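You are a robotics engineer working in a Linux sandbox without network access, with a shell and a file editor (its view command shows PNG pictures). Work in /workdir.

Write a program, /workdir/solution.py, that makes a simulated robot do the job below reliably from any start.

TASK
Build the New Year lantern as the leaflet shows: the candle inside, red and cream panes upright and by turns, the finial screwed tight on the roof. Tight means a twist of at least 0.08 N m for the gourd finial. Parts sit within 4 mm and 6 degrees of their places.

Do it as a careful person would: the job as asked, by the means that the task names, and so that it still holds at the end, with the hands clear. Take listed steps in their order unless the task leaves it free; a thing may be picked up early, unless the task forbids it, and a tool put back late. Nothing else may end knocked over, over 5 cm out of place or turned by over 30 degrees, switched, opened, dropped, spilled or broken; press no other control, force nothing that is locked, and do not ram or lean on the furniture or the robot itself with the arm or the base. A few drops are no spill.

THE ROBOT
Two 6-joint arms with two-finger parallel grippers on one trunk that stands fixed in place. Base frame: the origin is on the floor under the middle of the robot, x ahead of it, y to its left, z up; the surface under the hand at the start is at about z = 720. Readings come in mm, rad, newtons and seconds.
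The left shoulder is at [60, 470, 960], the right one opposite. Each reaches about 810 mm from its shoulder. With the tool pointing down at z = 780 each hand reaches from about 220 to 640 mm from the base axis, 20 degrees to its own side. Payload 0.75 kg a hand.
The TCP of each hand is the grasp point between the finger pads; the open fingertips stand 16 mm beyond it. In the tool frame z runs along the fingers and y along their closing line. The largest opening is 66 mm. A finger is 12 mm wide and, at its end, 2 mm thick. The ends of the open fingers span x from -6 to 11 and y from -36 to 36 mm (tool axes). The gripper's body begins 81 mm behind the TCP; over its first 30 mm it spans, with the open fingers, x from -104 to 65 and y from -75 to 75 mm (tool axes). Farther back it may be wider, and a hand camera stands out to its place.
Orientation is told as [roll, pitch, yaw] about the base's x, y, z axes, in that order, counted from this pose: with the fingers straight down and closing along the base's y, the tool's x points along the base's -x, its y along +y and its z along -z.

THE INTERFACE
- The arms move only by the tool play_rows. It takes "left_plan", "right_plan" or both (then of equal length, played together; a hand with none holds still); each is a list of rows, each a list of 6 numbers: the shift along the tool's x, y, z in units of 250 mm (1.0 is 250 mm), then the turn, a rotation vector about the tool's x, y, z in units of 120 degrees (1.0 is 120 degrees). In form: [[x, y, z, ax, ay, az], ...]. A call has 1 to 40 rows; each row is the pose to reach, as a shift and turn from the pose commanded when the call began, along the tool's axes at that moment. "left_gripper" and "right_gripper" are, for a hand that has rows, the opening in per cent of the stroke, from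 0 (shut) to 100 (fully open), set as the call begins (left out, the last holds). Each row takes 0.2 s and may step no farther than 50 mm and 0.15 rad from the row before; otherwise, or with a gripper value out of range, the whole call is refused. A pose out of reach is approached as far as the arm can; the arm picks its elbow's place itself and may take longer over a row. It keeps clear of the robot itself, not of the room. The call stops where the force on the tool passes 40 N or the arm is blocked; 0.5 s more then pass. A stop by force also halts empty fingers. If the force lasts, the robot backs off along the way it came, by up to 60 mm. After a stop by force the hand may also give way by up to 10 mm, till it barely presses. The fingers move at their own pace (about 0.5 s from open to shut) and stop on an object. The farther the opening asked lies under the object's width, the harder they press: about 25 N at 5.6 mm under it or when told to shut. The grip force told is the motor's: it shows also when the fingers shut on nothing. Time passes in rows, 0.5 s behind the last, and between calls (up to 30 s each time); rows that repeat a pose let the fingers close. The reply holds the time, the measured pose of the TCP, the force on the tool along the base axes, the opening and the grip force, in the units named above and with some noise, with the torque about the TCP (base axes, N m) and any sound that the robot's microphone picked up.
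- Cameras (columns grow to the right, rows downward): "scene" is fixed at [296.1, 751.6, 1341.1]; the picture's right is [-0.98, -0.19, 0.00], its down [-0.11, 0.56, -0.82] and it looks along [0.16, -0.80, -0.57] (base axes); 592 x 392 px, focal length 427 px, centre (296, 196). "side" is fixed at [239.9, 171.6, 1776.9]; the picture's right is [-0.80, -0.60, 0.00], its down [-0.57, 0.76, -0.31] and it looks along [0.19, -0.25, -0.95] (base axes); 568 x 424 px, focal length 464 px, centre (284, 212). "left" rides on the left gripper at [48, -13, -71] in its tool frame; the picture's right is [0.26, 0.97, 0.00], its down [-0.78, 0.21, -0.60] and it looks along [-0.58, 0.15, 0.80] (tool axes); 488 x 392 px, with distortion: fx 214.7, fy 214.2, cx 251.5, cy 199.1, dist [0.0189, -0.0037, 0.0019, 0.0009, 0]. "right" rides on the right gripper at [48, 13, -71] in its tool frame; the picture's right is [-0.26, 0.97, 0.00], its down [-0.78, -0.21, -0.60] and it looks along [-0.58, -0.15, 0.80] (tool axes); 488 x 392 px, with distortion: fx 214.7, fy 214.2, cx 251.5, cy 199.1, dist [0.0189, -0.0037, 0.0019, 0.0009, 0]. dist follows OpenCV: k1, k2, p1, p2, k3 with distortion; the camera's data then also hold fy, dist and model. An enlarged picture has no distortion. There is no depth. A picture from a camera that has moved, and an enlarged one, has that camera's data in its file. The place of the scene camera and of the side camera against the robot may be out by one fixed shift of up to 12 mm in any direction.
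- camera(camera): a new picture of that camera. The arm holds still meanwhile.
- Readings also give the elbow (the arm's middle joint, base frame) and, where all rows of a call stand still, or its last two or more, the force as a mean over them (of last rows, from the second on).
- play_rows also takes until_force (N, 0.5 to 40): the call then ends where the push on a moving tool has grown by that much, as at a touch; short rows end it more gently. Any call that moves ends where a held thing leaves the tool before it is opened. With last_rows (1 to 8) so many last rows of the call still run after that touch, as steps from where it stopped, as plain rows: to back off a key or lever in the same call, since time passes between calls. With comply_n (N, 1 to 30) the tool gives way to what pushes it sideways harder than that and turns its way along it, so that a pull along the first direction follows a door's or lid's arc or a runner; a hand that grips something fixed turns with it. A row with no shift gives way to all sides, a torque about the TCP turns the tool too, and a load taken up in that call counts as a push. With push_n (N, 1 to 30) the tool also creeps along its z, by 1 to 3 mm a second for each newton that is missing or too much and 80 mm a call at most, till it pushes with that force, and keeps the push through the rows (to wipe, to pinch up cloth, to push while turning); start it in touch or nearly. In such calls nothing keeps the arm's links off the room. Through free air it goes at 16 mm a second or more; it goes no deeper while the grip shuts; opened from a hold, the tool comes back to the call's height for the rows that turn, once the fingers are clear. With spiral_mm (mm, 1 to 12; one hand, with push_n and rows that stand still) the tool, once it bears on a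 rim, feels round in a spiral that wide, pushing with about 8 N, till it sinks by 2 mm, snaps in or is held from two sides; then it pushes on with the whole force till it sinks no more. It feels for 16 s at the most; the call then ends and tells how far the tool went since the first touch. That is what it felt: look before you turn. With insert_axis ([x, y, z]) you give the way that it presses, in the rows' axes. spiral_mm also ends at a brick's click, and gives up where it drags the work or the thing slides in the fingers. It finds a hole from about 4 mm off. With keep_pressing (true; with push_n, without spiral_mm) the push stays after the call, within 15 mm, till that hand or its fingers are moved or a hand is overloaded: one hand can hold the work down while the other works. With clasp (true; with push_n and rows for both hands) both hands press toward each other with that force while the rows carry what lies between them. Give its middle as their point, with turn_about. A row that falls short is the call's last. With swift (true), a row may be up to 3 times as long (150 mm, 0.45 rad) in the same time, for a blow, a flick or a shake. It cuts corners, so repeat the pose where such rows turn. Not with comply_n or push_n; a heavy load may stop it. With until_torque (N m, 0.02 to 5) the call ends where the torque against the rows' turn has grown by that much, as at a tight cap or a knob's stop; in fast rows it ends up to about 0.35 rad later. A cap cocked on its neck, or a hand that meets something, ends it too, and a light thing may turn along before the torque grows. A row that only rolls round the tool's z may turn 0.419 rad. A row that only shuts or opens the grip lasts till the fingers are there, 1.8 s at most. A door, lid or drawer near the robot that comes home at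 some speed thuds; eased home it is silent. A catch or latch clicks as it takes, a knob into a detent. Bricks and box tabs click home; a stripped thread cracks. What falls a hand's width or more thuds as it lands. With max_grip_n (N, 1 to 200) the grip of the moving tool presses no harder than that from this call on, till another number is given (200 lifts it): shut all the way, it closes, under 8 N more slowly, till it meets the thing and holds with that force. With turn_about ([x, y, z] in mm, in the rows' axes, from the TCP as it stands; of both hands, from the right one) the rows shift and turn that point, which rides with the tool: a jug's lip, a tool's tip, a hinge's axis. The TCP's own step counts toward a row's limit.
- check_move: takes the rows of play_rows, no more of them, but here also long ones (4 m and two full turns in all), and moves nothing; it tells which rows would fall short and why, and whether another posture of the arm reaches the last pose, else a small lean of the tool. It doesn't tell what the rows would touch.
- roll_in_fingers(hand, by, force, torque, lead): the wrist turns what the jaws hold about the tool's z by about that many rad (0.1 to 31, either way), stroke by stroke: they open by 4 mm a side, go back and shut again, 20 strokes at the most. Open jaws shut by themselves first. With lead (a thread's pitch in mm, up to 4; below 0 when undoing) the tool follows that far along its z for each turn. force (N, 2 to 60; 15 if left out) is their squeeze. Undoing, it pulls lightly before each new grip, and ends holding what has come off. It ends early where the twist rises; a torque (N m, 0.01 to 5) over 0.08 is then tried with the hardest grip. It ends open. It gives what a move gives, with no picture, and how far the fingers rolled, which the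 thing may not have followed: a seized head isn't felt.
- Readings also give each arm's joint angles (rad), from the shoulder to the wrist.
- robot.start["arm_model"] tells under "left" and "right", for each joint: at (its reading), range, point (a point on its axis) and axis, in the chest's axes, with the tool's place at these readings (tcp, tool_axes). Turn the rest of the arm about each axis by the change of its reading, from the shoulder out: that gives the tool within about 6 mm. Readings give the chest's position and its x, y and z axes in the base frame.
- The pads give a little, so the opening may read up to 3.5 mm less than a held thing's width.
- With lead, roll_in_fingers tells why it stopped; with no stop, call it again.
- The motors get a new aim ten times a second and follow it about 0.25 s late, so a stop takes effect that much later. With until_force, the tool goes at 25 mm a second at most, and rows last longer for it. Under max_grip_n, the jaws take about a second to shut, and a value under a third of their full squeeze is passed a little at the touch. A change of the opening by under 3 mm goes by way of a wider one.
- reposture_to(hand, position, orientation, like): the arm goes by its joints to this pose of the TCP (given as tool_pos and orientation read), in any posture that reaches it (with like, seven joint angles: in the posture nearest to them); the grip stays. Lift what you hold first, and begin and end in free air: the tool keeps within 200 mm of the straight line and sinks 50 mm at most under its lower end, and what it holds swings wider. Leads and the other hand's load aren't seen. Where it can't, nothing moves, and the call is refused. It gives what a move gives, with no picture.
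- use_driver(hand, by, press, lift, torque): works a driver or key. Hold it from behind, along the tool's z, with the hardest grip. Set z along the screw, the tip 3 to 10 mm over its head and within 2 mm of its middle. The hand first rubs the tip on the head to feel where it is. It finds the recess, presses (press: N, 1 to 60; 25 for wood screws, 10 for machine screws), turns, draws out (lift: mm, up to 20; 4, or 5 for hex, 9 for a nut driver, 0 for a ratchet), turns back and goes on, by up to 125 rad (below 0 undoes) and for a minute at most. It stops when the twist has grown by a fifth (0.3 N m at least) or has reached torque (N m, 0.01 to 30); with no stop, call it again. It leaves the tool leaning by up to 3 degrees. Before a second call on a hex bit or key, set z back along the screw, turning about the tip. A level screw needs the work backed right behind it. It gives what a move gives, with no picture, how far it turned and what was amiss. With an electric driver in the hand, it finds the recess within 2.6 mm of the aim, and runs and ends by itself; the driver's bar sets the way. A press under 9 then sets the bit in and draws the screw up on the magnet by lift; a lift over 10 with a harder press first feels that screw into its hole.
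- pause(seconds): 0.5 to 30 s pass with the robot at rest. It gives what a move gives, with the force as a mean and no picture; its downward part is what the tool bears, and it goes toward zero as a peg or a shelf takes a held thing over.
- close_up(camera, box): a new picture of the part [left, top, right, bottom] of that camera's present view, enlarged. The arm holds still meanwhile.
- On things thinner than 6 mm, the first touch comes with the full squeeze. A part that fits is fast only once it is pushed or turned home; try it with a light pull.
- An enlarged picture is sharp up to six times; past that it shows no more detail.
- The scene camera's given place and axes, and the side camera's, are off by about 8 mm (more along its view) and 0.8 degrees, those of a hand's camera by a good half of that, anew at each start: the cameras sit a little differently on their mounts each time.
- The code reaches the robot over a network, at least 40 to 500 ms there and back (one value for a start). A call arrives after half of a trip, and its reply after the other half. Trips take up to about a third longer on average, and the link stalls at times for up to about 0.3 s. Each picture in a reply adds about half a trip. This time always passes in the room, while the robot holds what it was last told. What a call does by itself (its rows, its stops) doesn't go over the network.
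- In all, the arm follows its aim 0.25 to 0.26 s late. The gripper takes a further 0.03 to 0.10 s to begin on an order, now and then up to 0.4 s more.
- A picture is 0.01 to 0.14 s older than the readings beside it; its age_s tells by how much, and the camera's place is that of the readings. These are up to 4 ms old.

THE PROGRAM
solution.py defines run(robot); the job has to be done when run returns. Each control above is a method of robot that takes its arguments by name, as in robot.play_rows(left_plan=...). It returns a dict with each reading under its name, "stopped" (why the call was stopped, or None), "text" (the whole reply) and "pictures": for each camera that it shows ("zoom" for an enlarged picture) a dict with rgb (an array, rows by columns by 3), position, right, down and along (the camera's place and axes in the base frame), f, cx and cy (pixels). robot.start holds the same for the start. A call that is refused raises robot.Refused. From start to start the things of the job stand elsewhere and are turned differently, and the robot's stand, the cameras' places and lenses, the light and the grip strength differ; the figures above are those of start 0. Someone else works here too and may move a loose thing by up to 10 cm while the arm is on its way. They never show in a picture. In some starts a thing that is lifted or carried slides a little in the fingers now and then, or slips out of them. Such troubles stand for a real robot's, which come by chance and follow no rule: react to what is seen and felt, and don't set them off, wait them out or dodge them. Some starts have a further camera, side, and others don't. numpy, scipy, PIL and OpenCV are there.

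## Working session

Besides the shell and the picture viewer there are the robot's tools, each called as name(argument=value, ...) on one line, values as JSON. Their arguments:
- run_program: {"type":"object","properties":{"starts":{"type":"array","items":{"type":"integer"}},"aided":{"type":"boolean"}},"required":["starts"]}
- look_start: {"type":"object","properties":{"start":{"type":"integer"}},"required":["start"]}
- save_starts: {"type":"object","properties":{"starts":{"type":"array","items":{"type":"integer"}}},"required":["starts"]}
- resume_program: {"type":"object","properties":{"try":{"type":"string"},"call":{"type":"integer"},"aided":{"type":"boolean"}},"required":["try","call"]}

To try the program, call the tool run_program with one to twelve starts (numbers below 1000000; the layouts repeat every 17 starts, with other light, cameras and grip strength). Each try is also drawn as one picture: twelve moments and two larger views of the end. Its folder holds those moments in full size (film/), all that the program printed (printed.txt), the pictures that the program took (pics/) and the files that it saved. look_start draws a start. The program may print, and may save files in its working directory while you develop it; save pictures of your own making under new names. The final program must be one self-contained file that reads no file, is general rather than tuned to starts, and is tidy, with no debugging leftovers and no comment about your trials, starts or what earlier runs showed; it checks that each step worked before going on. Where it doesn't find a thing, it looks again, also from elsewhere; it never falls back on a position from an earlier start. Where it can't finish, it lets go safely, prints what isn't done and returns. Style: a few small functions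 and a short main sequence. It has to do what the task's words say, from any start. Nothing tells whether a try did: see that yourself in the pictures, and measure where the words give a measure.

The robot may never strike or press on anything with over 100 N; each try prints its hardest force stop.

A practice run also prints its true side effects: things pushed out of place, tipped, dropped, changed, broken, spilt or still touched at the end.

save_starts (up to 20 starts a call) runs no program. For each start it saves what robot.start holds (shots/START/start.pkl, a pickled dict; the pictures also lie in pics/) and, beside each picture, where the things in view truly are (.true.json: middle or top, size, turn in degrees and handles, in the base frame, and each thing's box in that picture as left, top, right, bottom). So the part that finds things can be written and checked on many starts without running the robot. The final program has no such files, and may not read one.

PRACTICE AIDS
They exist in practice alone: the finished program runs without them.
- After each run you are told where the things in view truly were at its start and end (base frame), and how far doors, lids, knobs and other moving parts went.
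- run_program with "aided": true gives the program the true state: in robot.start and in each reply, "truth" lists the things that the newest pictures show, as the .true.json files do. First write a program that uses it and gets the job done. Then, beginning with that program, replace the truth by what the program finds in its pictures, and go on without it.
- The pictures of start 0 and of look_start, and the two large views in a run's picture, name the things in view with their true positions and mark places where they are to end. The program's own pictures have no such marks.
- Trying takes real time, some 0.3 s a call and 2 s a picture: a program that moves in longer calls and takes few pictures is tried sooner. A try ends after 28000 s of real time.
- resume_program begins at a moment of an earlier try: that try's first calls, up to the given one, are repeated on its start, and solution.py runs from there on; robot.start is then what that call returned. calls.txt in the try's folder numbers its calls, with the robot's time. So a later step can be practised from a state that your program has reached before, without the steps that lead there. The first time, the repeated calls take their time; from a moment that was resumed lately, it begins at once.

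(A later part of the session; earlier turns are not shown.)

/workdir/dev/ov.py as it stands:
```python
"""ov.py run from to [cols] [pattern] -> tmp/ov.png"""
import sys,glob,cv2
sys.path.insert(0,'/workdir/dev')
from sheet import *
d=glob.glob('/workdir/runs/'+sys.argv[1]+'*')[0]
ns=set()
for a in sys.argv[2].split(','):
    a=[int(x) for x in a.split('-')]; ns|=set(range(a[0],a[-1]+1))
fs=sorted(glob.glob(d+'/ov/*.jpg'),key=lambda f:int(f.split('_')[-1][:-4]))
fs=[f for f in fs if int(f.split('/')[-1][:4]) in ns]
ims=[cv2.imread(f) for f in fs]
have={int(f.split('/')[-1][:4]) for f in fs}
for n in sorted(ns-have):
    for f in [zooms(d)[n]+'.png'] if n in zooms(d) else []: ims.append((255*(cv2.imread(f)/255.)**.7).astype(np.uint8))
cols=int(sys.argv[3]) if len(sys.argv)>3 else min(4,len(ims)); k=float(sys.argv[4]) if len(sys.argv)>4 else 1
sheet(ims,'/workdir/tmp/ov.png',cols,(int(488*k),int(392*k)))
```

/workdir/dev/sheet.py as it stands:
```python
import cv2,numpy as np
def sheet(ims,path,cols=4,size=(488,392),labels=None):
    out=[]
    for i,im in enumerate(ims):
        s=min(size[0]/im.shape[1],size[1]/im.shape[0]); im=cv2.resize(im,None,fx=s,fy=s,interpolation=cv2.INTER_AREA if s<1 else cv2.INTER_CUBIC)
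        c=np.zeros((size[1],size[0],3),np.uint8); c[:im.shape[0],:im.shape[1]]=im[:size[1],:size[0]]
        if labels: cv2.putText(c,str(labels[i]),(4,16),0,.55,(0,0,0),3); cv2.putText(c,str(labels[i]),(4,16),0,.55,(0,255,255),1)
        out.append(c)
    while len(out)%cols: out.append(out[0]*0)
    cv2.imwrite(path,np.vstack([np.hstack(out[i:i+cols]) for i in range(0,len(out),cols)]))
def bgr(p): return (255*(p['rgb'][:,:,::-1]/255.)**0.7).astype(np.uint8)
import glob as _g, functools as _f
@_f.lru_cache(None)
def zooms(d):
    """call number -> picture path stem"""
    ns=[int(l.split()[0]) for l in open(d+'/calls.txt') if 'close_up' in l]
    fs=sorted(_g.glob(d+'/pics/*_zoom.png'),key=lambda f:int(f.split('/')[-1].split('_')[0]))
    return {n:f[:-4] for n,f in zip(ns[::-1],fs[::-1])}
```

```bash
cd /workdir && sed -n '150,215p' runs/028_start23/log.txt | cut -c1-200; python3 dev/ov.py 028_start23 94,98-100,104,107,129,131 4
```

```text
[90 172 387]  guesses left finial 5 [0.53 0.39 0.33 0.29 0.24]
[91 172 390]   confirm finial [670.   62.5 723. ] True 0.64 [671.21  61.02 722.97]
[92 178 397]   travel l [ 300.  380. 1030.] err [-0.1 -0.4 -1.5] [ 0.1 -0.3  0.1] q [-0.36 -0.44  2.1   0.03  1.08 -0.01] cpu 0.1
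[92 178 399] TAKE finial16 at [671.21  61.02 722.97] cost 7.14
[92 178 399]   plan l tilt 49 z 31 q [-0.61  1.41  0.55  0.19  0.34 -0.23] goal [458.21 -95.34 720.  ] [-0.86  1.27  0.85 -1.03  0.39  1.3 ]
[93 189 413]   travel l [667.  64. 794.] err [-0.1 -0.2 -0.4] [-0.1  0.1 -0.1] q [-0.61  1.34  0.58  0.21  0.42 -0.23] cpu 0.2
[94 189 416]     measure l finial16 score 0.56 amount 159 f 705 moved [ 0.7 -1.  -0.8] [0.1 0.1 0. ] sd [2.4 2.3 2.3] [0.6 0.6 0.4]
[95 192 419]      move l 6 by [  0.  80. -48.   9. -32.  -8.] miss [-0.6 -1.7  6.8  5.6 -8.2 -3.6]
[96 192 421]     measure l finial16 score 0.57 amount 151 f 785 moved [-0.3  0.1 -1. ] [-0.  -0.1 -0. ] sd [1.1 0.6 0.7] [0.5 0.5 0.4]
[96 192 421]    steer l finial16 True before [ 0.5 -0.3  0.1] [ 0.  -0.2  0.1] after [ 0.  -0.4 -1.1] [ 0.  -0.2  0.1]
[96 192 421]   steered True
[97 194 424]   grip l 0 width 13.6 force 31.3 moved [-0.  -0.3 -0. ] [ 0.2  0.1 -0. ]
[99 198 433]     measure l finial16 score 0.64 amount 129 f 744 moved [-0.1 -0.3 -0.2] [-0.1  0.4  0.1] sd [1.9 1.1 1.6] [1.3 2.  0.6]
[99 198 433]   lifted finial16 True pad in thing [-0.12  0.15 31.2 ] lean 0.8
[100 202 439] STOPPED play_rows stopped in row 13 (left hand): the held thing left the tool; the commanded pose is now the measured one
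[100 202 439]    text: stopped in row 13 (left hand): the held thing left the tool; the commanded pose is now the measured one
[101 203 442] SLIPPED the finial slipped out finial16 believed [518.13 -57.99 766.71] width 0.0
[101 203 442] STATE saved 101
[101 203 442] FIND AGAIN finial16 [518.13 -57.99 766.71]
[102 207 447]   travel l [433.  32. 971.] err [-0.4  0.9  0.4] [-0.1  0.1  0.1] q [-0.87  0.69  1.03  0.04  1.03 -0.02] cpu 0.1
[102 207 447] STATE saved 102
[103 207 449]  guesses left finial 2 [0.41 0.31]
[104 207 451]   confirm finial [597.5 -12.5 723. ] False 0.29 
[105 211 455]      move l 11 by [ 458. -156.  317.    2. -163.   -7.] miss [-2.1 -2.5  0.2  4.2 -1.7 -3.9]
[105 211 455]   travel l [544. 263. 951.] err [-0.8 -0.5 -1.1] [-0.1 -0.2  0. ] q [-0.41  0.53  1.35  0.04  0.86 -0.03] cpu 0.0
[105 211 455] STATE saved 105
[106 211 456]  guesses left finial 3 [0.42 0.37 0.23]
[107 211 457]   confirm finial [610. -15. 723.] False 0.27 
[108 211 459]   confirm finial [605.   0. 723.] False 0.28 
[109 215 462]      move l 6 by [-154.  190. -303.   -6.  118.    7.] miss [ 0.6 -1.4 -0.8  1.6  4.6  0.1]
[109 215 462]   travel l [552. 161. 951.] err [ 0.3  0.6 -0.9] [-0.1  0.1  0. ] q [-0.56  0.72  1.05  0.04  0.99 -0.02] cpu 0.0
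[109 215 462] STATE saved 109
[110 215 464]  guesses left finial 4 [0.42 0.35 0.1  0.03]
[111 215 466]   confirm finial [607.5  -7.5 723. ] False 0.30 
[112 219 470]      move l 9 by [ 343. -239.  384.    0. -148.   -4.] miss [-0.   2.8 -5.  -0.9  2.2  1.8]
[112 219 470]   travel l [558. 360. 951.] err [-1.  -0.1  0.2] [ 0.  -0.   0.1] q [-0.22  0.48  1.43  0.04  0.84 -0.02] cpu 0.0
[112 219 470] STATE saved 112
[113 219 471]  guesses left finial 1 [0.17]
[114 224 477]   travel l [419.  16. 971.] err [ 0.9  0.9 -0.2] [-0.2  0.2 -0.1] q [-0.94  0.7   1.    0.16  1.06 -0.31] cpu 0.1
[114 224 477] STATE saved 114
[115 224 480]  guesses left finial 3 [0.42 0.35 0.13]
[116 224 482]   confirm finial [597.5 -12.5 723. ] False 0.28 
[117 228 486]      move l 8 by [ 317.  -30.  118.  211.   24. -572.] miss [-0.2 -3.6  6.6  1.3 -3.9 -2.3]
[117 228 486]   travel l [538. 199. 951.] err [ 0.6  0.6 -0.2] [ 0.  -0.1 -0. ] q [-0.62  0.67  1.13  0.37  1.08 -0.89] cpu 0.0
[117 228 486] STATE saved 117
[118 228 490]  guesses left finial 1 [0.19]
[119 232 495]      move l 8 by [ -13.   69. -116. -210.  -69.  571.] miss [-1.1  4.3 -5.4 -3.8  2.3  3.4]
[119 232 495]   travel l [543. 141. 951.] err [-0.1 -1.4  0.9] [0.2 0.1 0.1] q [-0.64  0.74  1.01  0.16  1.01 -0.31] cpu 0.0
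[119 232 495] STATE saved 119
[120 232 498]  guesses left finial 3 [0.4  0.29 0.17]
[121 232 501]   confirm finial [607.5 -10.  723. ] False 0.26 
[122 235 507]      move l 8 by [ 195. -126.  206.  223.   40. -595.] miss [ 0.5  0.8  0.1 -0.3 -1.9 -1.9]
[122 235 507]   travel l [564. 297. 951.] err [-0.1 -0.1  0.5] [ 0.1 -0.  -0.1] q [-0.44  0.62  1.21  0.38  1.05 -0.91] cpu 0.0
[122 235 507] STATE saved 122
[123 235 510]  guesses left finial 1 [0.23]
[124 240 518]   travel l [450.  46. 971.] err [ 0.2 -0.1  0.8] [ 0.1  0.1 -0.1] q [-0.79  0.7   1.02 -0.09  1.05  0.27] cpu 0.1
[124 240 518] STATE saved 124
[125 240 522]  guesses left finial 2 [0.39 0.29]
[126 240 525]   confirm finial [605.  -12.5 723. ] False 0.31 
[127 245 534]   travel l [581. 316. 951.] err [-0.4 -1.   1.8] [0.  0.1 0.4] q [-0.19  0.65  1.16 -0.3   1.06  0.86] cpu 0.1
[127 245 534] STATE saved 127
[128 245 536]  guesses left finial 3 [0.57 0.41 0.15]
[129 245 539]   confirm finial [607.5 -15.  723. ] True 0.60 [607.41 -16.93 723.25]
[129 245 539] FOUND AGAIN [607.41 -16.93 723.25]
[130 252 550]   travel l [ 300.  380. 1030.] err [-0.8  0.3 -0.2] [0.1 0.1 0.2] q [-0.36 -0.43  2.09  0.03  1.08 -0.  ] cpu 0.1
[130 252 552] TAKE finial16 at [607.41 -16.93 723.25] cost 6.64
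```

View /workdir/tmp/ov.png

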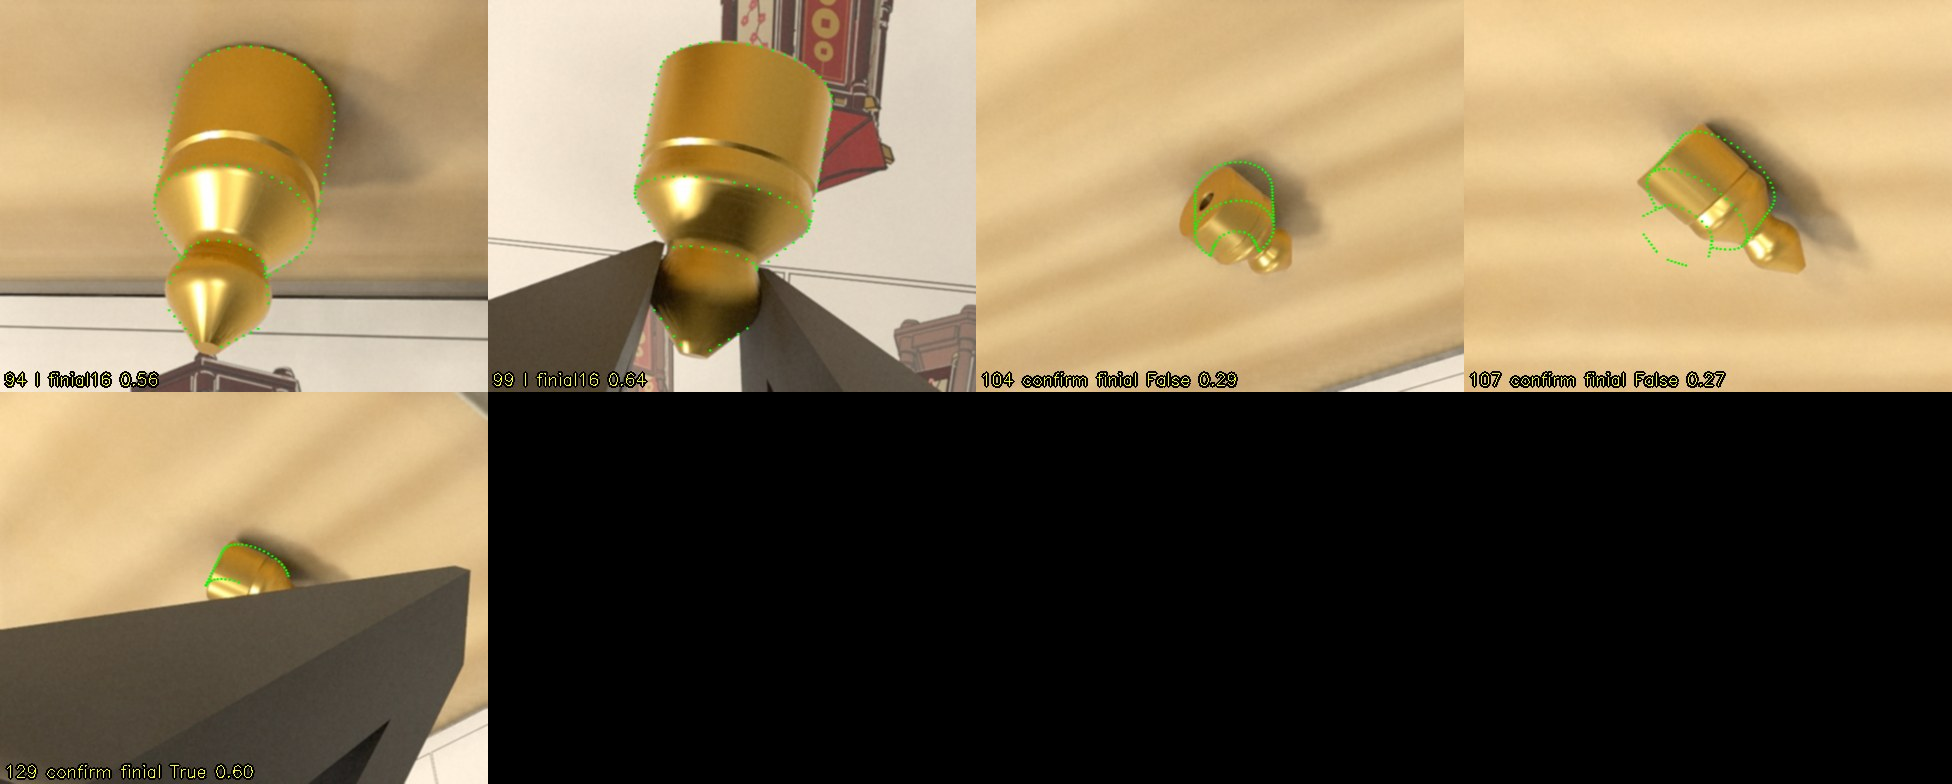

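```bash
cd /workdir && grep -H "SLIPPED\|left the tool" runs/*/log.txt | cut -c1-190; ls runs | wc -l; grep -l "put_crown" runs/*/log.txt | wc -l
```

```text
runs/016_start0/log.txt:[374 448 95] STOPPED play_rows stopped in row 9 (left hand): the held thing left the tool; the commanded pose is now the measured one
runs/016_start0/log.txt:[374 448 95]    text: stopped in row 9 (left hand): the held thing left the tool; the commanded pose is now the measured one
runs/017_start0/log.txt:[419 540 394] STOPPED play_rows stopped in row 10 (left hand): the held thing left the tool; the commanded pose is now the measured one
runs/017_start0/log.txt:[419 540 394]    text: stopped in row 10 (left hand): the held thing left the tool; the commanded pose is now the measured one
runs/018_start0/log.txt:[499 693 848] STOPPED play_rows stopped in row 13 (right hand): the held thing left the tool; the commanded pose is now the measured one
runs/018_start0/log.txt:[499 693 848]    text: stopped in row 13 (right hand): the held thing left the tool; the commanded pose is now the measured one
runs/018_start0/log.txt:[499 693 848] STROKE 7 stop stopped in row 13 (right hand): the held thing left the tool; the commanded pose is now the measured one q6 1.7430 lag -1.6 torque [0.22, 
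runs/018_start0/log.txt:[507 706 889] STOPPED play_rows stopped in row 8 (right hand): the held thing left the tool; the commanded pose is now the measured one
runs/018_start0/log.txt:[507 706 889]    text: stopped in row 8 (right hand): the held thing left the tool; the commanded pose is now the measured one
runs/018_start0/log.txt:[507 706 889] STROKE 8 stop stopped in row 8 (right hand): the held thing left the tool; the commanded pose is now the measured one q6 -0.1114 lag 3.8 torque [0.14, -
runs/018_start0/log.txt:[537 738 995] STOPPED play_rows stopped in row 6 (right hand): the held thing left the tool; the commanded pose is now the measured one
runs/018_start0/log.txt:[537 738 995]    text: stopped in row 6 (right hand): the held thing left the tool; the commanded pose is now the measured one
runs/018_start0/log.txt:[537 738 995] more stop stopped in row 6 (right hand): the held thing left the tool; the commanded pose is now the measured one q6 -0.0722 lag 7.7 torque [-0.1, 0.12,
runs/019_start14/log.txt:[437 662 1569] STOPPED play_rows stopped in row 9 (left hand): the held thing left the tool; the commanded pose is now the measured one
runs/019_start14/log.txt:[437 662 1569]    text: stopped in row 9 (left hand): the held thing left the tool; the commanded pose is now the measured one
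runs/019_start14/log.txt:[437 662 1569] SLIPPED crown14 believed [686.43 335.18 777.26] width 0.0
runs/028_start23/log.txt:[100 202 439] STOPPED play_rows stopped in row 13 (left hand): the held thing left the tool; the commanded pose is now the measured one
runs/028_start23/log.txt:[100 202 439]    text: stopped in row 13 (left hand): the held thing left the tool; the commanded pose is now the measured one
runs/028_start23/log.txt:[101 203 442] SLIPPED the finial slipped out finial16 believed [518.13 -57.99 766.71] width 0.0
runs/028_start31/log.txt:[476 815 2099] SLIPPED the crown slipped out crown14 believed [687.47 335.99 778.14] width 0.0
83
31
```

```bash
cd /workdir && awk '/STEP put_crown/{f=1} f' runs/028_start27/log.txt | grep -v "move \|STATE" | head -90 | cut -c1-200
```

```text
[448 740 1950] STEP put_crown
[449 748 1961]   travel r [ 171. -262. 1021.] err [-0.8 -0.1 -0.7] [-0.2  0.  -0.3] q [ 1.17 -0.75  2.42 -0.16  0.6   0.06] cpu 0.1
[449 748 1961] FIT crown14
[449 748 1961] TAKE crown14 at [608.3  387.53 732.74] cost 0.76
[449 748 1961]   plan l tilt 22 z 10 q [ 0.01  1.08  1.08 -0.31  0.68  0.76] goal [291.93 -66.57 868.05] [-1.06  0.83  1.06  0.01  0.87 -0.02]
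[450 754 1970]   travel l [642. 438. 786.] err [-1.  -1.7  1.4] [0.2 0.3 0.4] q [ 0.01  1.01  1.08 -0.25  0.76  0.67] cpu 0.1
[451 754 1972]     measure l crown14 score 0.73 amount 843 f 280 moved [ 0.1 -0.3  0.2] [0.1 0.  0. ] sd [1.4 1.3 1. ] [2. 2. 1.]
[453 756 1979]     measure l crown14 score 0.73 amount 491 f 270 moved [ 0.1 -0.1  0.3] [ 0.  -0.1 -0. ] sd [0.3 0.4 0.4] [0.2 0.2 0.2]
[453 756 1979]    steer l crown14 True before [ 0.1 -0.9  1.6] [0.  0.3 0.2] after [ 0.3 -0.9  1.9] [0.1 0.3 0.2]
[455 758 1984]     measure l crown14 score 0.73 amount 488 f 270 moved [-0.  0.  0.] [-0. -0.  0.] sd [0.2 0.3 0.3] [0.2 0.2 0.1]
[455 758 1984]    steer l crown14 True before [-0.8 -0.8  0.7] [-0.1 -0.1  0.1] after [-0.8 -0.8  0.7] [-0.1 -0.1  0.1]
[455 758 1984]   steered True
[456 760 1988]   grip l 0 width 11.2 force 20.1 moved [ 0.2  0.  -0.2] [-0.   0.1 -0.1]
[458 762 1996]     measure l crown14 score 0.70 amount 414 f 269 moved [-0.5  0.8  0.3] [ 0.  -0.1  0. ] sd [0.9 1.5 1.6] [2.  1.2 0.6]
[458 762 1996]   lifted crown14 True pad in thing [54.98 26.08  9.66] lean 0.6
[459 771 2020]   travel l [346. -39. 920.] err [ 0.7  1.2 -3. ] [-0.2 -0.2  0. ] q [-1.06  0.79  1.02  0.05  0.97 -0.08] cpu 0.7
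[460 771 2023]     measure l base0 score 0.65 amount 144 f 265 moved [ 0.7 -0.1  0. ] [-0.  -0.1  0.1] sd [0.7 0.7 0.8] [0.2 0.2 0.2]
[460 771 2023]     measure l crown14 score 0.70 amount 415 f 265 moved [ 0.  -0.  -0.4] [-0.1 -0.1 -0.2] sd [1.1 2.  2.1] [2.6 1.6 0.8]
[461 771 2027]     measure r base0 score 0.46 amount 403 f 491 moved [ 1.3 -2.9  0.8] [-0.2 -0.2  0. ] sd [1.1 1.3 1.2] [0.2 0.2 0.2]
[461 771 2027]     measure r crown14 score 0.76 amount 1385 f 491 moved [ 0.7 -1.7 -0.6] [-0.4  0.3  0.2] sd [0.7 0.9 0.7] [0.3 0.3 0.2]
[463 774 2034]     measure l base0 score 0.56 amount 171 f 274 moved [ 0.3 -0.4  0.5] [-0.1 -0.1 -0. ] sd [0.4 0.4 0.6] [0.1 0.1 0.2]
[463 774 2034]     measure l crown14 score 0.67 amount 417 f 274 moved [-0.   0.3  0.1] [ 0.1 -0.  -0. ] sd [0.2 0.3 0.3] [0.1 0.2 0.1]
[464 774 2037]     measure r base0 score 0.49 amount 355 f 515 moved [-0.3 -0.5  0.6] [-0.  -0.1  0.1] sd [0.5 0.7 0.8] [0.1 0.1 0.2]
[464 774 2037]     measure r crown14 score 0.73 amount 1422 f 515 moved [-1.  -0.3 -1.4] [ 0.  0. -0.] sd [0.5 0.7 0.4] [0.1 0.1 0.2]
[464 774 2037]    steer l base0 True before [ 0.2  0.3 -0.1] [-0.  -0.2  0. ] after [-0.4  0.4 -1.2] [ 0.1 -0.2 -0. ]
[464 774 2037]   steered True
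[466 779 2052]   pressed False [-0.1 -1.7  4.9] [-0.7 -0.1  0.2] force [-5.5, 10.3, -1.6]
[468 782 2061]     measure r base0 score 0.53 amount 341 f 494 moved [-0.2 -0.7  0.3] [-0.  -0.1  0.2] sd [0.7 0.9 0.8] [0.1 0.1 0.3]
[468 782 2061]     measure r crown14 score 0.72 amount 1373 f 494 moved [-0.5 -0.6 -0.9] [-5.5 -2.2  0.1] sd [1.2 2.1 2.1] [2.6 1.6 0.8]
[469 782 2063]     measure l base0 score 0.71 amount 180 f 275 moved [ 0.3 -0.3  0.2] [-0.  -0.   0.1] sd [0.5 0.5 0.6] [0.1 0.1 0.2]
[469 782 2063]     measure l crown14 score 0.69 amount 417 f 275 moved [ 0.3 -0.1  1.4] [ 0.2 -0.2 -0.4] sd [0.3 0.4 0.4] [0.2 0.2 0.2]
[471 784 2071]     measure l base0 score 0.66 amount 226 f 276 moved [-0.3 -0.1 -0.1] [-0.  0.  0.] sd [0.4 0.5 0.6] [0.1 0.1 0.2]
[471 784 2071]     measure l crown14 score 0.69 amount 415 f 276 moved [0.1 0.2 0.4] [ 0.2 -0.1  0. ] sd [0.2 0.3 0.3] [0.1 0.1 0.1]
[472 784 2074]     measure r base0 score 0.53 amount 349 f 515 moved [-0.4 -0.5  0.5] [-0. -0.  0.] sd [0.5 0.7 0.8] [0.1 0.1 0.2]
[472 784 2074]     measure r crown14 score 0.74 amount 1436 f 515 moved [ 0.1 -0.2 -0.5] [-0.1  0.   0. ] sd [0.5 0.7 0.4] [0.1 0.1 0.2]
[472 784 2074]    steer l base0 True before [0.5 0.3 0.3] [0.1 0.1 0.1] after [0.8 0.1 0. ] [0.1 0.1 0.1]
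[472 784 2074]   steered True
[474 790 2088]   pressed True [-0.5  0.5 -1.1] [ 0.   0.1 -0.1] force [-4.3, 6.5, -2.4]
[474 790 2088]   release at [-0.5  0.5 -1.1] [ 0.   0.1 -0.1]
[475 791 2093]   grip l 28 width 28.2 force 0.0 moved [-0.1  0.5 -0.4] [-0.1 -0.1  0.1]
[477 793 2100]     measure l base0 score 0.69 amount 322 f 294 moved [-0.  -0.6 -0.2] [-0. -0.  0.] sd [0.5 0.6 0.7] [0.1 0.1 0.3]
[477 793 2100]     measure l crown14 score 0.72 amount 697 f 294 moved [ 0.2 -1.1 -2.1] [ 0.4 -0.1 -0.4] sd [0.8 0.8 1.1] [1.5 1.5 0.7]
[478 793 2102]     measure r base0 score 0.51 amount 342 f 559 moved [-0.5 -0.6  0.5] [-0.  -0.   0.1] sd [0.6 0.7 0.7] [0.1 0.1 0.2]
[478 793 2103]     measure r crown14 score 0.74 amount 1413 f 559 moved [ 0.1 -0.8 -1.8] [-0.5  0.2 -0.1] sd [0.5 0.7 0.6] [0.3 0.2 0.2]
[478 793 2103]   inspect crown14 True [ 0.3 -1.5 -3.2] [-0.1  0.1 -0.5] hand [55.61 27.1  41.41]
[478 793 2103]   left False [ 0.3 -1.5 -3.2] [-0.1  0.1 -0.5] middle [ 0.32 -1.51 -3.23]
[478 793 2103] FITTED False crown14 at [292.14 -69.07 874.05] in host [  0.3   -1.53 144.77] off 1.6 lean 0.2
[478 793 2103]       TRUE lantern crown [295.0, -65.0, 877.0] yaw -119.0 tilt 0 [868.0, 886.0]
[478 793 2103]       TRUE lantern base [295.0, -66.0, 739.0] yaw -119.0 tilt 0 [720.0, 758.0]
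[478 793 2103] FIT crown14
[478 793 2103] TAKE crown14 at [292.13 -69.12 865.05] cost 1.18
[478 793 2103]   plan l tilt 22 z 10 q [-1.06  0.83  1.06  0.01  0.87 -0.02] goal [291.8  -67.58 868.27] [-1.06  0.82  1.06  0.02  0.87 -0.04]
[479 796 2107]   travel l [346. -41. 918.] err [-1.5 -0.8 -1. ] [ 0.2 -0.2 -0. ] q [-1.06  0.8   1.    0.04  0.98 -0.08] cpu 0.0
[480 796 2110]     measure l crown14 score 0.69 amount 869 f 282 moved [0.1 0.1 0.8] [-0.2  0.1 -0.1] sd [1.  1.1 0.4] [2. 2. 1.]
[482 799 2118]     measure l crown14 score 0.71 amount 475 f 274 moved [0.2 0.8 0.8] [ 0.2 -0.1  0. ] sd [0.3 0.4 0.4] [0.2 0.2 0.2]
[482 799 2118]    steer l crown14 True before [-0.5  0.1 -0.7] [-0.1 -0.   0. ] after [-0.6 -0.2  0.1] [ 0.  -0.2 -0. ]
[482 799 2118]   steered True
[483 801 2122]   grip l 0 width 11.2 force 20.2 moved [-0.1  0.  -0.1] [ 0.1 -0.1 -0.1]
[485 804 2134]     measure l crown14 score 0.69 amount 409 f 269 moved [-0.5  0.9  0. ] [ 0.4 -0.1 -0.2] sd [0.9 1.5 1.6] [2.  1.2 0.6]
[485 804 2134]   lifted crown14 True pad in thing [54.9  26.2   9.72] lean 0.2
[486 806 2139]   travel l [346. -40. 920.] err [-0.3 -0.  -0.1] [ 0.2 -0.2  0.1] q [-1.06  0.79  1.02  0.04  0.97 -0.09] cpu 0.0
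[487 806 2142]     measure l base0 score 0.70 amount 151 f 265 moved [ 0.1 -0.1 -0. ] [-0. -0.  0.] sd [0.5 0.6 0.7] [0.1 0.1 0.2]
[487 806 2142]     measure l crown14 score 0.71 amount 406 f 265 moved [-0.  0. -0.] [ 0.  -0.1  0.1] sd [1.1 2.  2.1] [2.6 1.6 0.8]
[488 806 2145]     measure r base0 score 0.52 amount 336 f 498 moved [-0.5 -0.8  0.7] [ 0. -0. -0.] sd [0.5 0.7 0.7] [0.1 0.1 0.2]
[488 806 2145]     measure r crown14 score 0.75 amount 1408 f 498 moved [-0.1 -0.6 -1.5] [-0.2  0.2  0.1] sd [0.6 0.8 0.5] [0.2 0.2 0.2]
[490 808 2152]     measure l base0 score 0.70 amount 164 f 273 moved [ 0.2 -0.1 -0. ] [-0.  -0.   0.1] sd [0.3 0.4 0.6] [0.1 0.1 0.2]
[490 808 2152]     measure l crown14 score 0.69 amount 409 f 273 moved [0.1 0.3 0.3] [ 0.  -0.1 -0. ] sd [0.2 0.3 0.3] [0.1 0.1 0.1]
[491 808 2157]     measure r base0 score 0.52 amount 336 f 518 moved [-0.5 -0.7  0.7] [ 0. -0. -0.] sd [0.5 0.7 0.7] [0.1 0.1 0.2]
[491 808 2157]     measure r crown14 score 0.75 amount 1406 f 518 moved [ 0.   0.2 -0.2] [-0.   0.1 -0. ] sd [0.5 0.7 0.4] [0.1 0.1 0.1]
[491 808 2157]    steer l base0 True before [-0.1  0.4 -0.3] [ 0.1 -0.  -0.1] after [-0.2  0.5 -0.3] [ 0.1  0.  -0.1]
[491 808 2157]   steered True
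[493 814 2176]   pressed True [ 0.6 -0.3 -0.3] [-0.1 -0.1 -0.2] force [-1.9, 3.6, -3.1]
[493 814 2176]   release at [ 0.6 -0.3 -0.3] [-0.1 -0.1 -0.2]
[494 815 2182]   grip l 28 width 28.2 force 0.0 moved [ 0.1 -0.5 -0.1] [ 0.1  0.1 -0.2]
[496 818 2189]     measure l base0 score 0.72 amount 247 f 283 moved [-0.2 -0.2 -0.2] [-0.  0. -0.] sd [0.5 0.6 0.7] [0.1 0.1 0.3]
[496 818 2189]     measure l crown14 score 0.73 amount 915 f 283 moved [ 0.4 -0.8 -1.6] [0.7 0.4 0.1] sd [0.8 0.8 1.1] [1.5 1.5 0.7]
[497 818 2192]     measure r base0 score 0.53 amount 340 f 559 moved [-0.6 -0.8  0.6] [ 0. -0. -0.] sd [0.5 0.7 0.7] [0.1 0.1 0.2]
[497 818 2192]     measure r crown14 score 0.74 amount 1422 f 559 moved [ 0.3 -1.3 -2.4] [-0.8 -0.1 -0.2] sd [0.5 0.7 0.6] [0.2 0.2 0.2]
[497 818 2192]   inspect crown14 True [ 0.6 -1.7 -3.4] [-0.1  0.3 -0.1] hand [55.52 25.64 44.56]
[497 818 2192]   left False [ 0.6 -1.7 -3.4] [-0.1  0.3 -0.1] middle [ 0.61 -1.7  -3.42]
[497 818 2192] FITTED False crown14 at [292.2  -69.6  873.94] in host [  0.56  -1.71 144.58] off 1.8 lean 0.3
[497 818 2192]       TRUE lantern crown [295.0, -65.0, 877.0] yaw -119.0 tilt 0 [868.0, 886.0]
[497 818 2192]       TRUE lantern base [295.0, -66.0, 739.0] yaw -119.0 tilt 0 [720.0, 758.0]
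[497 818 2192] FIT crown14
[497 818 2192] TAKE crown14 at [292.17 -69.65 864.94] cost 1.17
[497 818 2192]   plan l tilt 30 z 10 q [-1.06  0.76  1.23  0.02  0.63 -0.04] goal [291.58 -67.93 868.35] [-1.07  0.75  1.24  0.03  0.63 -0.05]
[498 820 2196]   travel l [345. -40. 918.] err [-1.8 -0.5 -0.9] [-0.  -0.1  0.1] q [-1.06  0.72  1.17  0.06  0.75 -0.1 ] cpu 0.0
[499 820 2199]     measure l crown14 score 0.74 amount 884 f 273 moved [0.7 0.2 0.8] [-0.4 -0.3 -0.2] sd [1.  1.1 0.4] [2. 2. 1.]
[501 823 2207]     measure l crown14 score 0.64 amount 452 f 275 moved [-0.1  0.2  0.7] [ 0.3 -0.   0.1] sd [0.3 0.4 0.4] [0.2 0.2 0.2]
[501 823 2207]    steer l crown14 True before [-0.6  1.1 -0.8] [-0.1 -0.2 -0.1] after [-0.4  1.2 -0.1] [ 0.1 -0.4 -0. ]
```

```bash
cd /workdir && python3 dev/ov.py 028_start27 461,477,478 3 1.3; awk '/STEP put_crown/{f=1} f' runs/028_start27/log.txt | grep  "FITTED\|TRUE lantern crown\|pressed\|left \|FAILED\|Trouble" | cut -c1-150
```

```text
[466 779 2052]   pressed False [-0.1 -1.7  4.9] [-0.7 -0.1  0.2] force [-5.5, 10.3, -1.6]
[474 790 2088]   pressed True [-0.5  0.5 -1.1] [ 0.   0.1 -0.1] force [-4.3, 6.5, -2.4]
[478 793 2103]   left False [ 0.3 -1.5 -3.2] [-0.1  0.1 -0.5] middle [ 0.32 -1.51 -3.23]
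[478 793 2103] FITTED False crown14 at [292.14 -69.07 874.05] in host [  0.3   -1.53 144.77] off 1.6 lean 0.2
[478 793 2103]       TRUE lantern crown [295.0, -65.0, 877.0] yaw -119.0 tilt 0 [868.0, 886.0]
[493 814 2176]   pressed True [ 0.6 -0.3 -0.3] [-0.1 -0.1 -0.2] force [-1.9, 3.6, -3.1]
[497 818 2192]   left False [ 0.6 -1.7 -3.4] [-0.1  0.3 -0.1] middle [ 0.61 -1.7  -3.42]
[497 818 2192] FITTED False crown14 at [292.2  -69.6  873.94] in host [  0.56  -1.71 144.58] off 1.8 lean 0.3
[497 818 2192]       TRUE lantern crown [295.0, -65.0, 877.0] yaw -119.0 tilt 0 [868.0, 886.0]
[512 837 2270]   pressed True [-0.4 -0.3 -1. ] [-0.1  0.   0. ] force [-1.0, 2.5, -1.4]
[516 841 2286]   left False [ 0.2 -1.7 -3.5] [-0.1  0.3 -0.4] middle [ 0.21 -1.66 -3.49]
[516 841 2286] FITTED False crown14 at [291.51 -69.78 873.96] in host [  0.17  -1.69 144.51] off 1.7 lean 0.3
[516 841 2286]       TRUE lantern crown [295.0, -65.0, 877.0] yaw -119.0 tilt 0 [868.0, 886.0]
[531 861 2361]   pressed False [ 0.8 -1.6  3.8] [-0.5 -0.3  0.1] force [-3.6, 6.2, -0.9]
[539 872 2405]   pressed True [ 0.4 -0.1 -0.2] [ 0.  -0.2 -0.1] force [1.7, -3.0, -1.0]
[543 875 2419]   left False [ 0.2 -1.9 -3.5] [-0.1  0.2 -0.1] middle [ 0.22 -1.85 -3.54]
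[543 875 2419] FITTED False crown14 at [291.4  -70.21 874.02] in host [  0.19  -1.87 144.46] off 1.9 lean 0.3
[543 875 2419]       TRUE lantern crown [295.0, -66.0, 877.0] yaw -119.0 tilt 0 [868.0, 886.0]
[558 895 2482]   pressed False [ 1.3 -2.1  7.6] [-0.9 -0.5 -0. ] force [-1.9, 2.1, 1.1]
[566 906 2515]   pressed True [-0.4 -0.3  1. ] [-0.3  0.1  0.3] force [-2.4, 6.6, -1.7]
[572 913 2544]   left False [ 1.8  0.7 -1.5] [-0.4 -5.  -0. ] middle [ 1.04  0.81 -1.49]
[572 913 2544] FITTED False crown14 at [292.37 -67.64 876.14] in host [  1.83   0.74 146.55] off 2.0 lean 5.0
[572 913 2544]       TRUE lantern crown [295.0, -64.0, 886.0] yaw -119.0 tilt 7 [863.0, 908.0]
[578 923 2565] FITTED False crown14 at [292.46 -67.41 876.04] in host [  2.     0.91 146.46] off 2.2 lean 5.6
[578 923 2565]       TRUE lantern crown [295.0, -64.0, 886.0] yaw -119.0 tilt 7 [863.0, 908.0]
[584 932 2584] FITTED False crown14 at [292.55 -67.48 876.01] in host [  2.08   0.76 146.43] off 2.2 lean 5.7
[584 932 2584]       TRUE lantern crown [295.0, -64.0, 886.0] yaw -119.0 tilt 7 [863.0, 908.0]
[584 932 2584] FAILED Traceback (most recent call last):
    raise Trouble('the %s could not be put in its place' % thing.kind.name)
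<run_path>.Trouble: the crown could not be put in its place
[592 941 2608] FITTED False crown14 at [292.8  -67.6  876.08] in host [  2.31   0.64 146.5 ] off 2.4 lean 5.5
[592 941 2608]       TRUE lantern crown [295.0, -64.0, 886.0] yaw -119.0 tilt 7 [863.0, 908.0]
[598 949 2627] FITTED False crown14 at [293.28 -67.5  876.24] in host [  2.78   0.72 146.65] off 2.9 lean 5.5
[598 949 2627]       TRUE lantern crown [295.0, -64.0, 886.0] yaw -119.0 tilt 7 [863.0, 908.0]
[604 958 2648] FITTED False crown14 at [293.15 -67.09 876.29] in host [  2.7    1.18 146.71] off 2.9 lean 5.7
[604 958 2648]       TRUE lantern crown [295.0, -64.0, 886.0] yaw -119.0 tilt 7 [863.0, 908.0]
[610 966 2670] FITTED False crown14 at [293.14 -67.13 876.39] in host [  2.66   1.11 146.8 ] off 2.9 lean 5.6
[610 966 2670]       TRUE lantern crown [295.0, -64.0, 886.0] yaw -119.0 tilt 7 [863.0, 908.0]
[616 974 2688] FITTED False crown14 at [293.31 -67.31 876.49] in host [  2.85   0.92 146.9 ] off 3.0 lean 5.7
[616 974 2688]       TRUE lantern crown [295.0, -64.0, 886.0] yaw -119.0 tilt 7 [863.0, 908.0]
[622 982 2710] FITTED False crown14 at [293.36 -67.26 876.55] in host [  2.9    1.   146.96] off 3.1 lean 5.6
[622 982 2710]       TRUE lantern crown [295.0, -64.0, 886.0] yaw -119.0 tilt 7 [863.0, 908.0]
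[628 991 2734] FITTED False crown14 at [293.32 -67.04 876.62] in host [  2.85   1.18 147.03] off 3.1 lean 5.6
[628 991 2734]       TRUE lantern crown [295.0, -64.0, 886.0] yaw -119.0 tilt 7 [863.0, 908.0]
[628 991 2734] FAILED Traceback (most recent call last):
    raise Trouble('the %s could not be put in its place' % thing.kind.name)
<run_path>.Trouble: the crown could not be put in its place
```

View /workdir/tmp/ov.png

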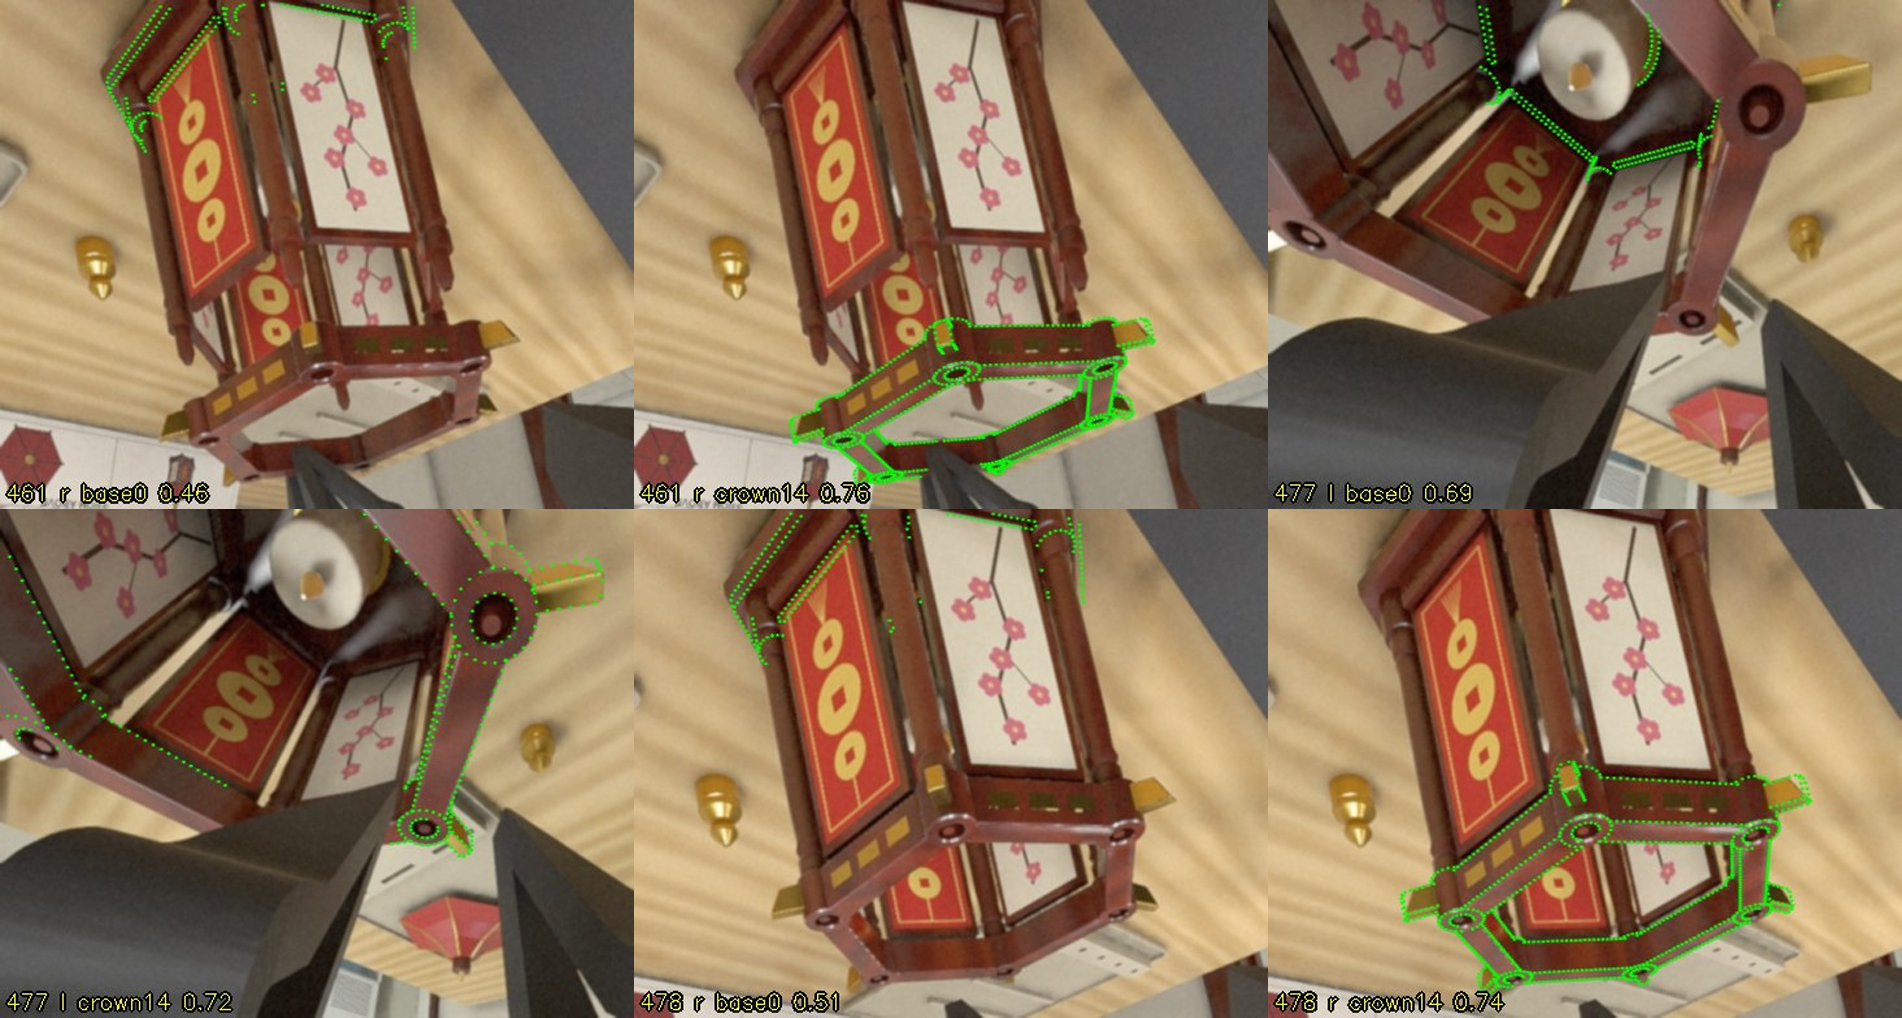

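```bash
cd /workdir && for r in runs/028_*; do echo $r $(awk '/STEP put_crown/{f=1} /STEP put_roof/{f=0} f' $r/log.txt | grep "  left \|pressed" | head -4 | cut -d']' -f2-4 | cut -c1-60); done; for r in runs/028_*; do echo $r $(awk '/STEP put_roof/{f=1} /STEP put_finial/{f=0} f' $r/log.txt | grep "  left \|pressed" | head -4 | cut -d']' -f2-4| cut -c1-60); done;  awk '/^\[56[5-9]|^\[57[0-8]/' runs/028_start27/log.txt | grep -v "STATE" | cut -c1-190
```

```text
runs/028_start17 pressed True [ 0.9 -0.3 -0.2] [-0. -0.1 0.1] force [1.9 left True [ 0.4 -0. -0.2] [ 0.1 0.1 -0.2] middle [ 0.4
runs/028_start18 pressed False [ 0.3 -2.5 5.4] [-1. 0.1 0.5] force [2. pressed False [ 1. -2.1 13.5] [-0.5 0.2 0.6] force [3. pressed True [-0.1 -0.4 -0.2] [-0.1 0.1 0.1] force [-0. left True [ 0.1 -0.2 -1.2] [0.1 0.1 0.1] middle [ 0.08 -0
runs/028_start19 pressed True [-0.3 -0.9 1. ] [-0.3 0.1 -0.2] force [0.4 left True [-0. 0. 0.2] [ 0.2 -0.2 -0.3] middle [-0.07
runs/028_start20 pressed True [ 0.7 -0.4 0.9] [-0.1 -0.2 0.1] force [1.5 left True [0.3 0.1 0.3] [ 0.1 0.2 -0.1] middle [0.31 0.1
runs/028_start22 pressed True [ 1.6 -0.5 0.6] [-0.3 -0.2 0.2] force [3.8 left True [-0.3 -0.6 0.3] [ 0.1 0.1 -0. ] middle [-0.3
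runs/028_start23
runs/028_start24 pressed True [ 1.4 -1.4 0.6] [-0.2 -0.3 0. ] force [2.3 left True [ 0.4 -0.9 0.3] [0.1 0.2 0.1] middle [ 0.47 -0
runs/028_start25 pressed True [ 0.1 -0.2 0.8] [-0.1 -0.1 0.1] force [-1. left True [-0.3 0.2 0.3] [0. 0.1 0.1] middle [-0.27 0
runs/028_start27 pressed False [-0.1 -1.7 4.9] [-0.7 -0.1 0.2] force [-5 pressed True [-0.5 0.5 -1.1] [ 0. 0.1 -0.1] force [-4. left False [ 0.3 -1.5 -3.2] [-0.1 0.1 -0.5] middle [ 0.3 pressed True [ 0.6 -0.3 -0.3] [-0.1 -0.1 -0.2] force [-1.
runs/028_start29 pressed True [-0.7 -1.3 1.1] [-0.2 0.1 -0.1] force [-0. left True [-0.1 -0.3 0.2] [ 0.3 -0. -0.1] middle [-0.15
runs/028_start31 pressed True [-1. 0.2 -0.1] [ 0.1 0.1 -0.1] force [-1. left True [-0.2 0.1 -0.2] [-0.2 0.2 -0.1] middle [-0.15
runs/028_start33 pressed True [ 0.3 -1.3 1. ] [-0.2 -0.2 0.1] force [-0. left True [ 0.7 -0.6 0.1] [-0. 0. -0.] middle [ 0.7 -0
runs/028_start17 pressed True [ 0.6 -0.7 0.6] [-0.1 -0.1 -0. ] force [1.7 left True [-0.5 -0.5 0.4] [0. 0.1 0. ] middle [-0.44 -0
runs/028_start18 pressed True [ 1.1 -1.2 1.1] [-0.1 -0.2 0. ] force [0.7 left True [0.1 0. 0.6] [0.1 0.1 0.1] middle [0.16 0. 0
runs/028_start19 pressed True [ 0.3 -0.4 0.3] [ 0.1 0. -0.1] force [1.8 left True [-0.5 -0.1 0.1] [ 0.1 0.1 -0. ] middle [-0.36
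runs/028_start20 pressed True [ 1.2 -0.5 0.8] [-0. -0.1 0.3] force [3.2 left True [ 0.4 -0.1 0.2] [ 0. -0. 0.2] middle [ 0.35
runs/028_start22 pressed True [ 2. -0.8 0.6] [-0.1 -0.3 0.1] force [3.8 left True [-0.2 -0.1 0.4] [-0. 0.2 0. ] middle [-0.04
runs/028_start23
runs/028_start24 pressed True [ 0.9 -1.6 0.5] [-0.1 -0.2 -0.1] force [2.6 left True [-0.5 -0.7 0.4] [-0. 0.2 -0.3] middle [-0.3
runs/028_start25 pressed True [0.6 0.7 0.4] [-0.1 -0.2 -0.1] force [-1.6, left True [-0. 0.2 0.1] [0. 0.1 0.1] middle [0.04 0.2
runs/028_start27
runs/028_start29 pressed True [ 0.9 -0.9 0.4] [-0.2 -0.3 -0. ] force [0.3 left True [-0.1 0.1 0. ] [-0. 0.1 -0. ] middle [-0.06
runs/028_start31 pressed True [ 0.9 -1. 0.7] [-0.2 -0.1 -0.1] force [0.9 left True [-0.8 -0.2 0.2] [-0. 0.1 0.1] middle [-0.71
runs/028_start33 pressed True [ 0.3 -0. 0.8] [-0. 0. 0.] force [-0.1, left True [-0.1 -0.2 0.6] [ 0.1 -0.1 0.1] middle [-0.18
[565 903 2507]      move l 5 by [ -1.   7.  24.  -0. -32.  -3.] miss [ 0.3  0.  -0.9 -1.7  0.5 -4.4]
[566 906 2515]      move l 6 by [ -0.   9.  21.   2. -31.   4.] miss [ 0.1 -6.2  6.3 -3.  -4.5 -4.1]
[566 906 2515]   pressed True [-0.4 -0.3  1. ] [-0.3  0.1  0.3] force [-2.4, 6.6, -1.7]
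[567 907 2521]      move l 2 by [-0.  6. -6.  3.  4.  4.] miss [ 0.6 -3.7 -4.4  1.7  2.1 -2.4]
[568 908 2526]      move l 2 by [-1.  4.  5. -2. -2.  2.] miss [-0.5 -2.4 -7.2 -0.2  3.5 -2.5]
[568 908 2526]   release at [ 0.4 -1.6  2.8] [-0.3 -0.1  0.1]
[569 911 2533]   grip l 28 width 27.8 force 0.0 moved [-0.   0.2 -0.1] [-0.1  0.   0. ]
[570 913 2537]      move l 7 by [ -0. -23. -71.  -1.  94.   2.] miss [ 1.2 -0.9 -0.9 -3.  -1.4  3.4]
[571 913 2540]     measure l base0 score 0.71 amount 305 f 291 moved [ 0.8 -0.5 -0.2] [-0.  -0.1  0.1] sd [0.5 0.6 0.7] [0.1 0.1 0.3]
[571 913 2541]     measure l crown14 score 0.54 amount 816 f 291 moved [ 2.   0.8 -1.6] [-0.4 -5.  -0.1] sd [0.8 0.8 1.1] [1.5 1.5 0.7]
[572 913 2544]     measure r base0 score 0.54 amount 319 f 544 moved [-0.3 -0.2  0.1] [-0. -0. -0.] sd [0.5 0.7 0.7] [0.1 0.1 0.2]
[572 913 2544]     measure r crown14 score 0.36 amount 1447 f 544 moved [ 0.3 -0.6 -1.9] [-1.  -0.1 -0.1] sd [0.5 0.7 0.6] [0.3 0.2 0.2]
[572 913 2544]   inspect crown14 True [ 1.8  0.7 -1.5] [-0.4 -5.  -0. ] hand [55.39 24.74 47.12]
[572 913 2544]   left False [ 1.8  0.7 -1.5] [-0.4 -5.  -0. ] middle [ 1.04  0.81 -1.49]
[572 913 2544] FITTED False crown14 at [292.37 -67.64 876.14] in host [  1.83   0.74 146.55] off 2.0 lean 5.0
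[572 913 2544]       TRUE lantern crown [295.0, -64.0, 886.0] yaw -119.0 tilt 7 [863.0, 908.0]
[572 913 2544]       TRUE lantern base [295.0, -66.0, 739.0] yaw -119.0 tilt 0 [720.0, 758.0]
[572 913 2544] FIT crown14
[572 913 2544] TAKE crown14 at [293.18 -67.72 867.18] cost 1.07
[572 913 2544]   plan l tilt 22 z 10 q [-1.09  0.79  1.12  0.13  0.8  -0.11] goal [291.35 -68.48 868.63] [-1.06  0.82  1.06  0.02  0.87 -0.04]
[573 917 2550]      move l 6 by [ -31. -138.  289.  107. -312.  -68.] miss [ 0.1  0.7  1.8  1.5 -6.7 -2.6]
[573 917 2550]   travel l [342. -39. 925.] err [-0.6  0.3  0.5] [-0.1 -0.2 -0.1] q [-1.09  0.75  1.08  0.16  0.9  -0.17] cpu 0.0
[574 917 2552]     measure l crown14 score 0.50 amount 834 f 283 moved [ 0.2  0.2 -0.2] [-0.4 -0.6  0.5] sd [1.1 1.1 0.5] [2. 2. 1.]
[575 919 2556]      move l 6 by [  2.  33.  59.  21. -96. -27.] miss [ 1.5  0.7 -1.6 -1.1  2.6  3.5]
[576 919 2559]     measure l crown14 score 0.42 amount 483 f 276 moved [-0.2 -0.1 -0.1] [-0.1 -0.   0.2] sd [0.3 0.4 0.4] [0.3 0.2 0.2]
[576 919 2559]    steer l crown14 False before [ 0.   0.9 -0.1] [-0.   0.1  0.1] after [ 0.   0.9 -0.1] [-0.   0.1  0.1]
[576 919 2559]   steered False
[577 921 2561]   grip l 28 width 27.8 force 0.1 moved [ 0.1 -0.4 -0.1] [ 0.1  0.  -0.1]
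[578 923 2565]      move l 6 by [ -0. -36. -52. -11.  87.  16.] miss [ 0.5 -4.7  6.8 -2.7 -5.2 -0.5]
[578 923 2565] FITTED False crown14 at [292.46 -67.41 876.04] in host [  2.     0.91 146.46] off 2.2 lean 5.6
[578 923 2565]       TRUE lantern crown [295.0, -64.0, 886.0] yaw -119.0 tilt 7 [863.0, 908.0]
[578 923 2565]       TRUE lantern base [295.0, -66.0, 739.0] yaw -119.0 tilt 0 [720.0, 758.0]
[578 923 2565] FIT crown14
[578 923 2565] TAKE crown14 at [293.35 -67.55 867.09] cost 1.10
[578 923 2565]   plan l tilt 22 z 10 q [-1.1   0.78  1.14  0.15  0.78 -0.13] goal [291.36 -68.49 868.63] [-1.07  0.82  1.06  0.02  0.87 -0.04]
```

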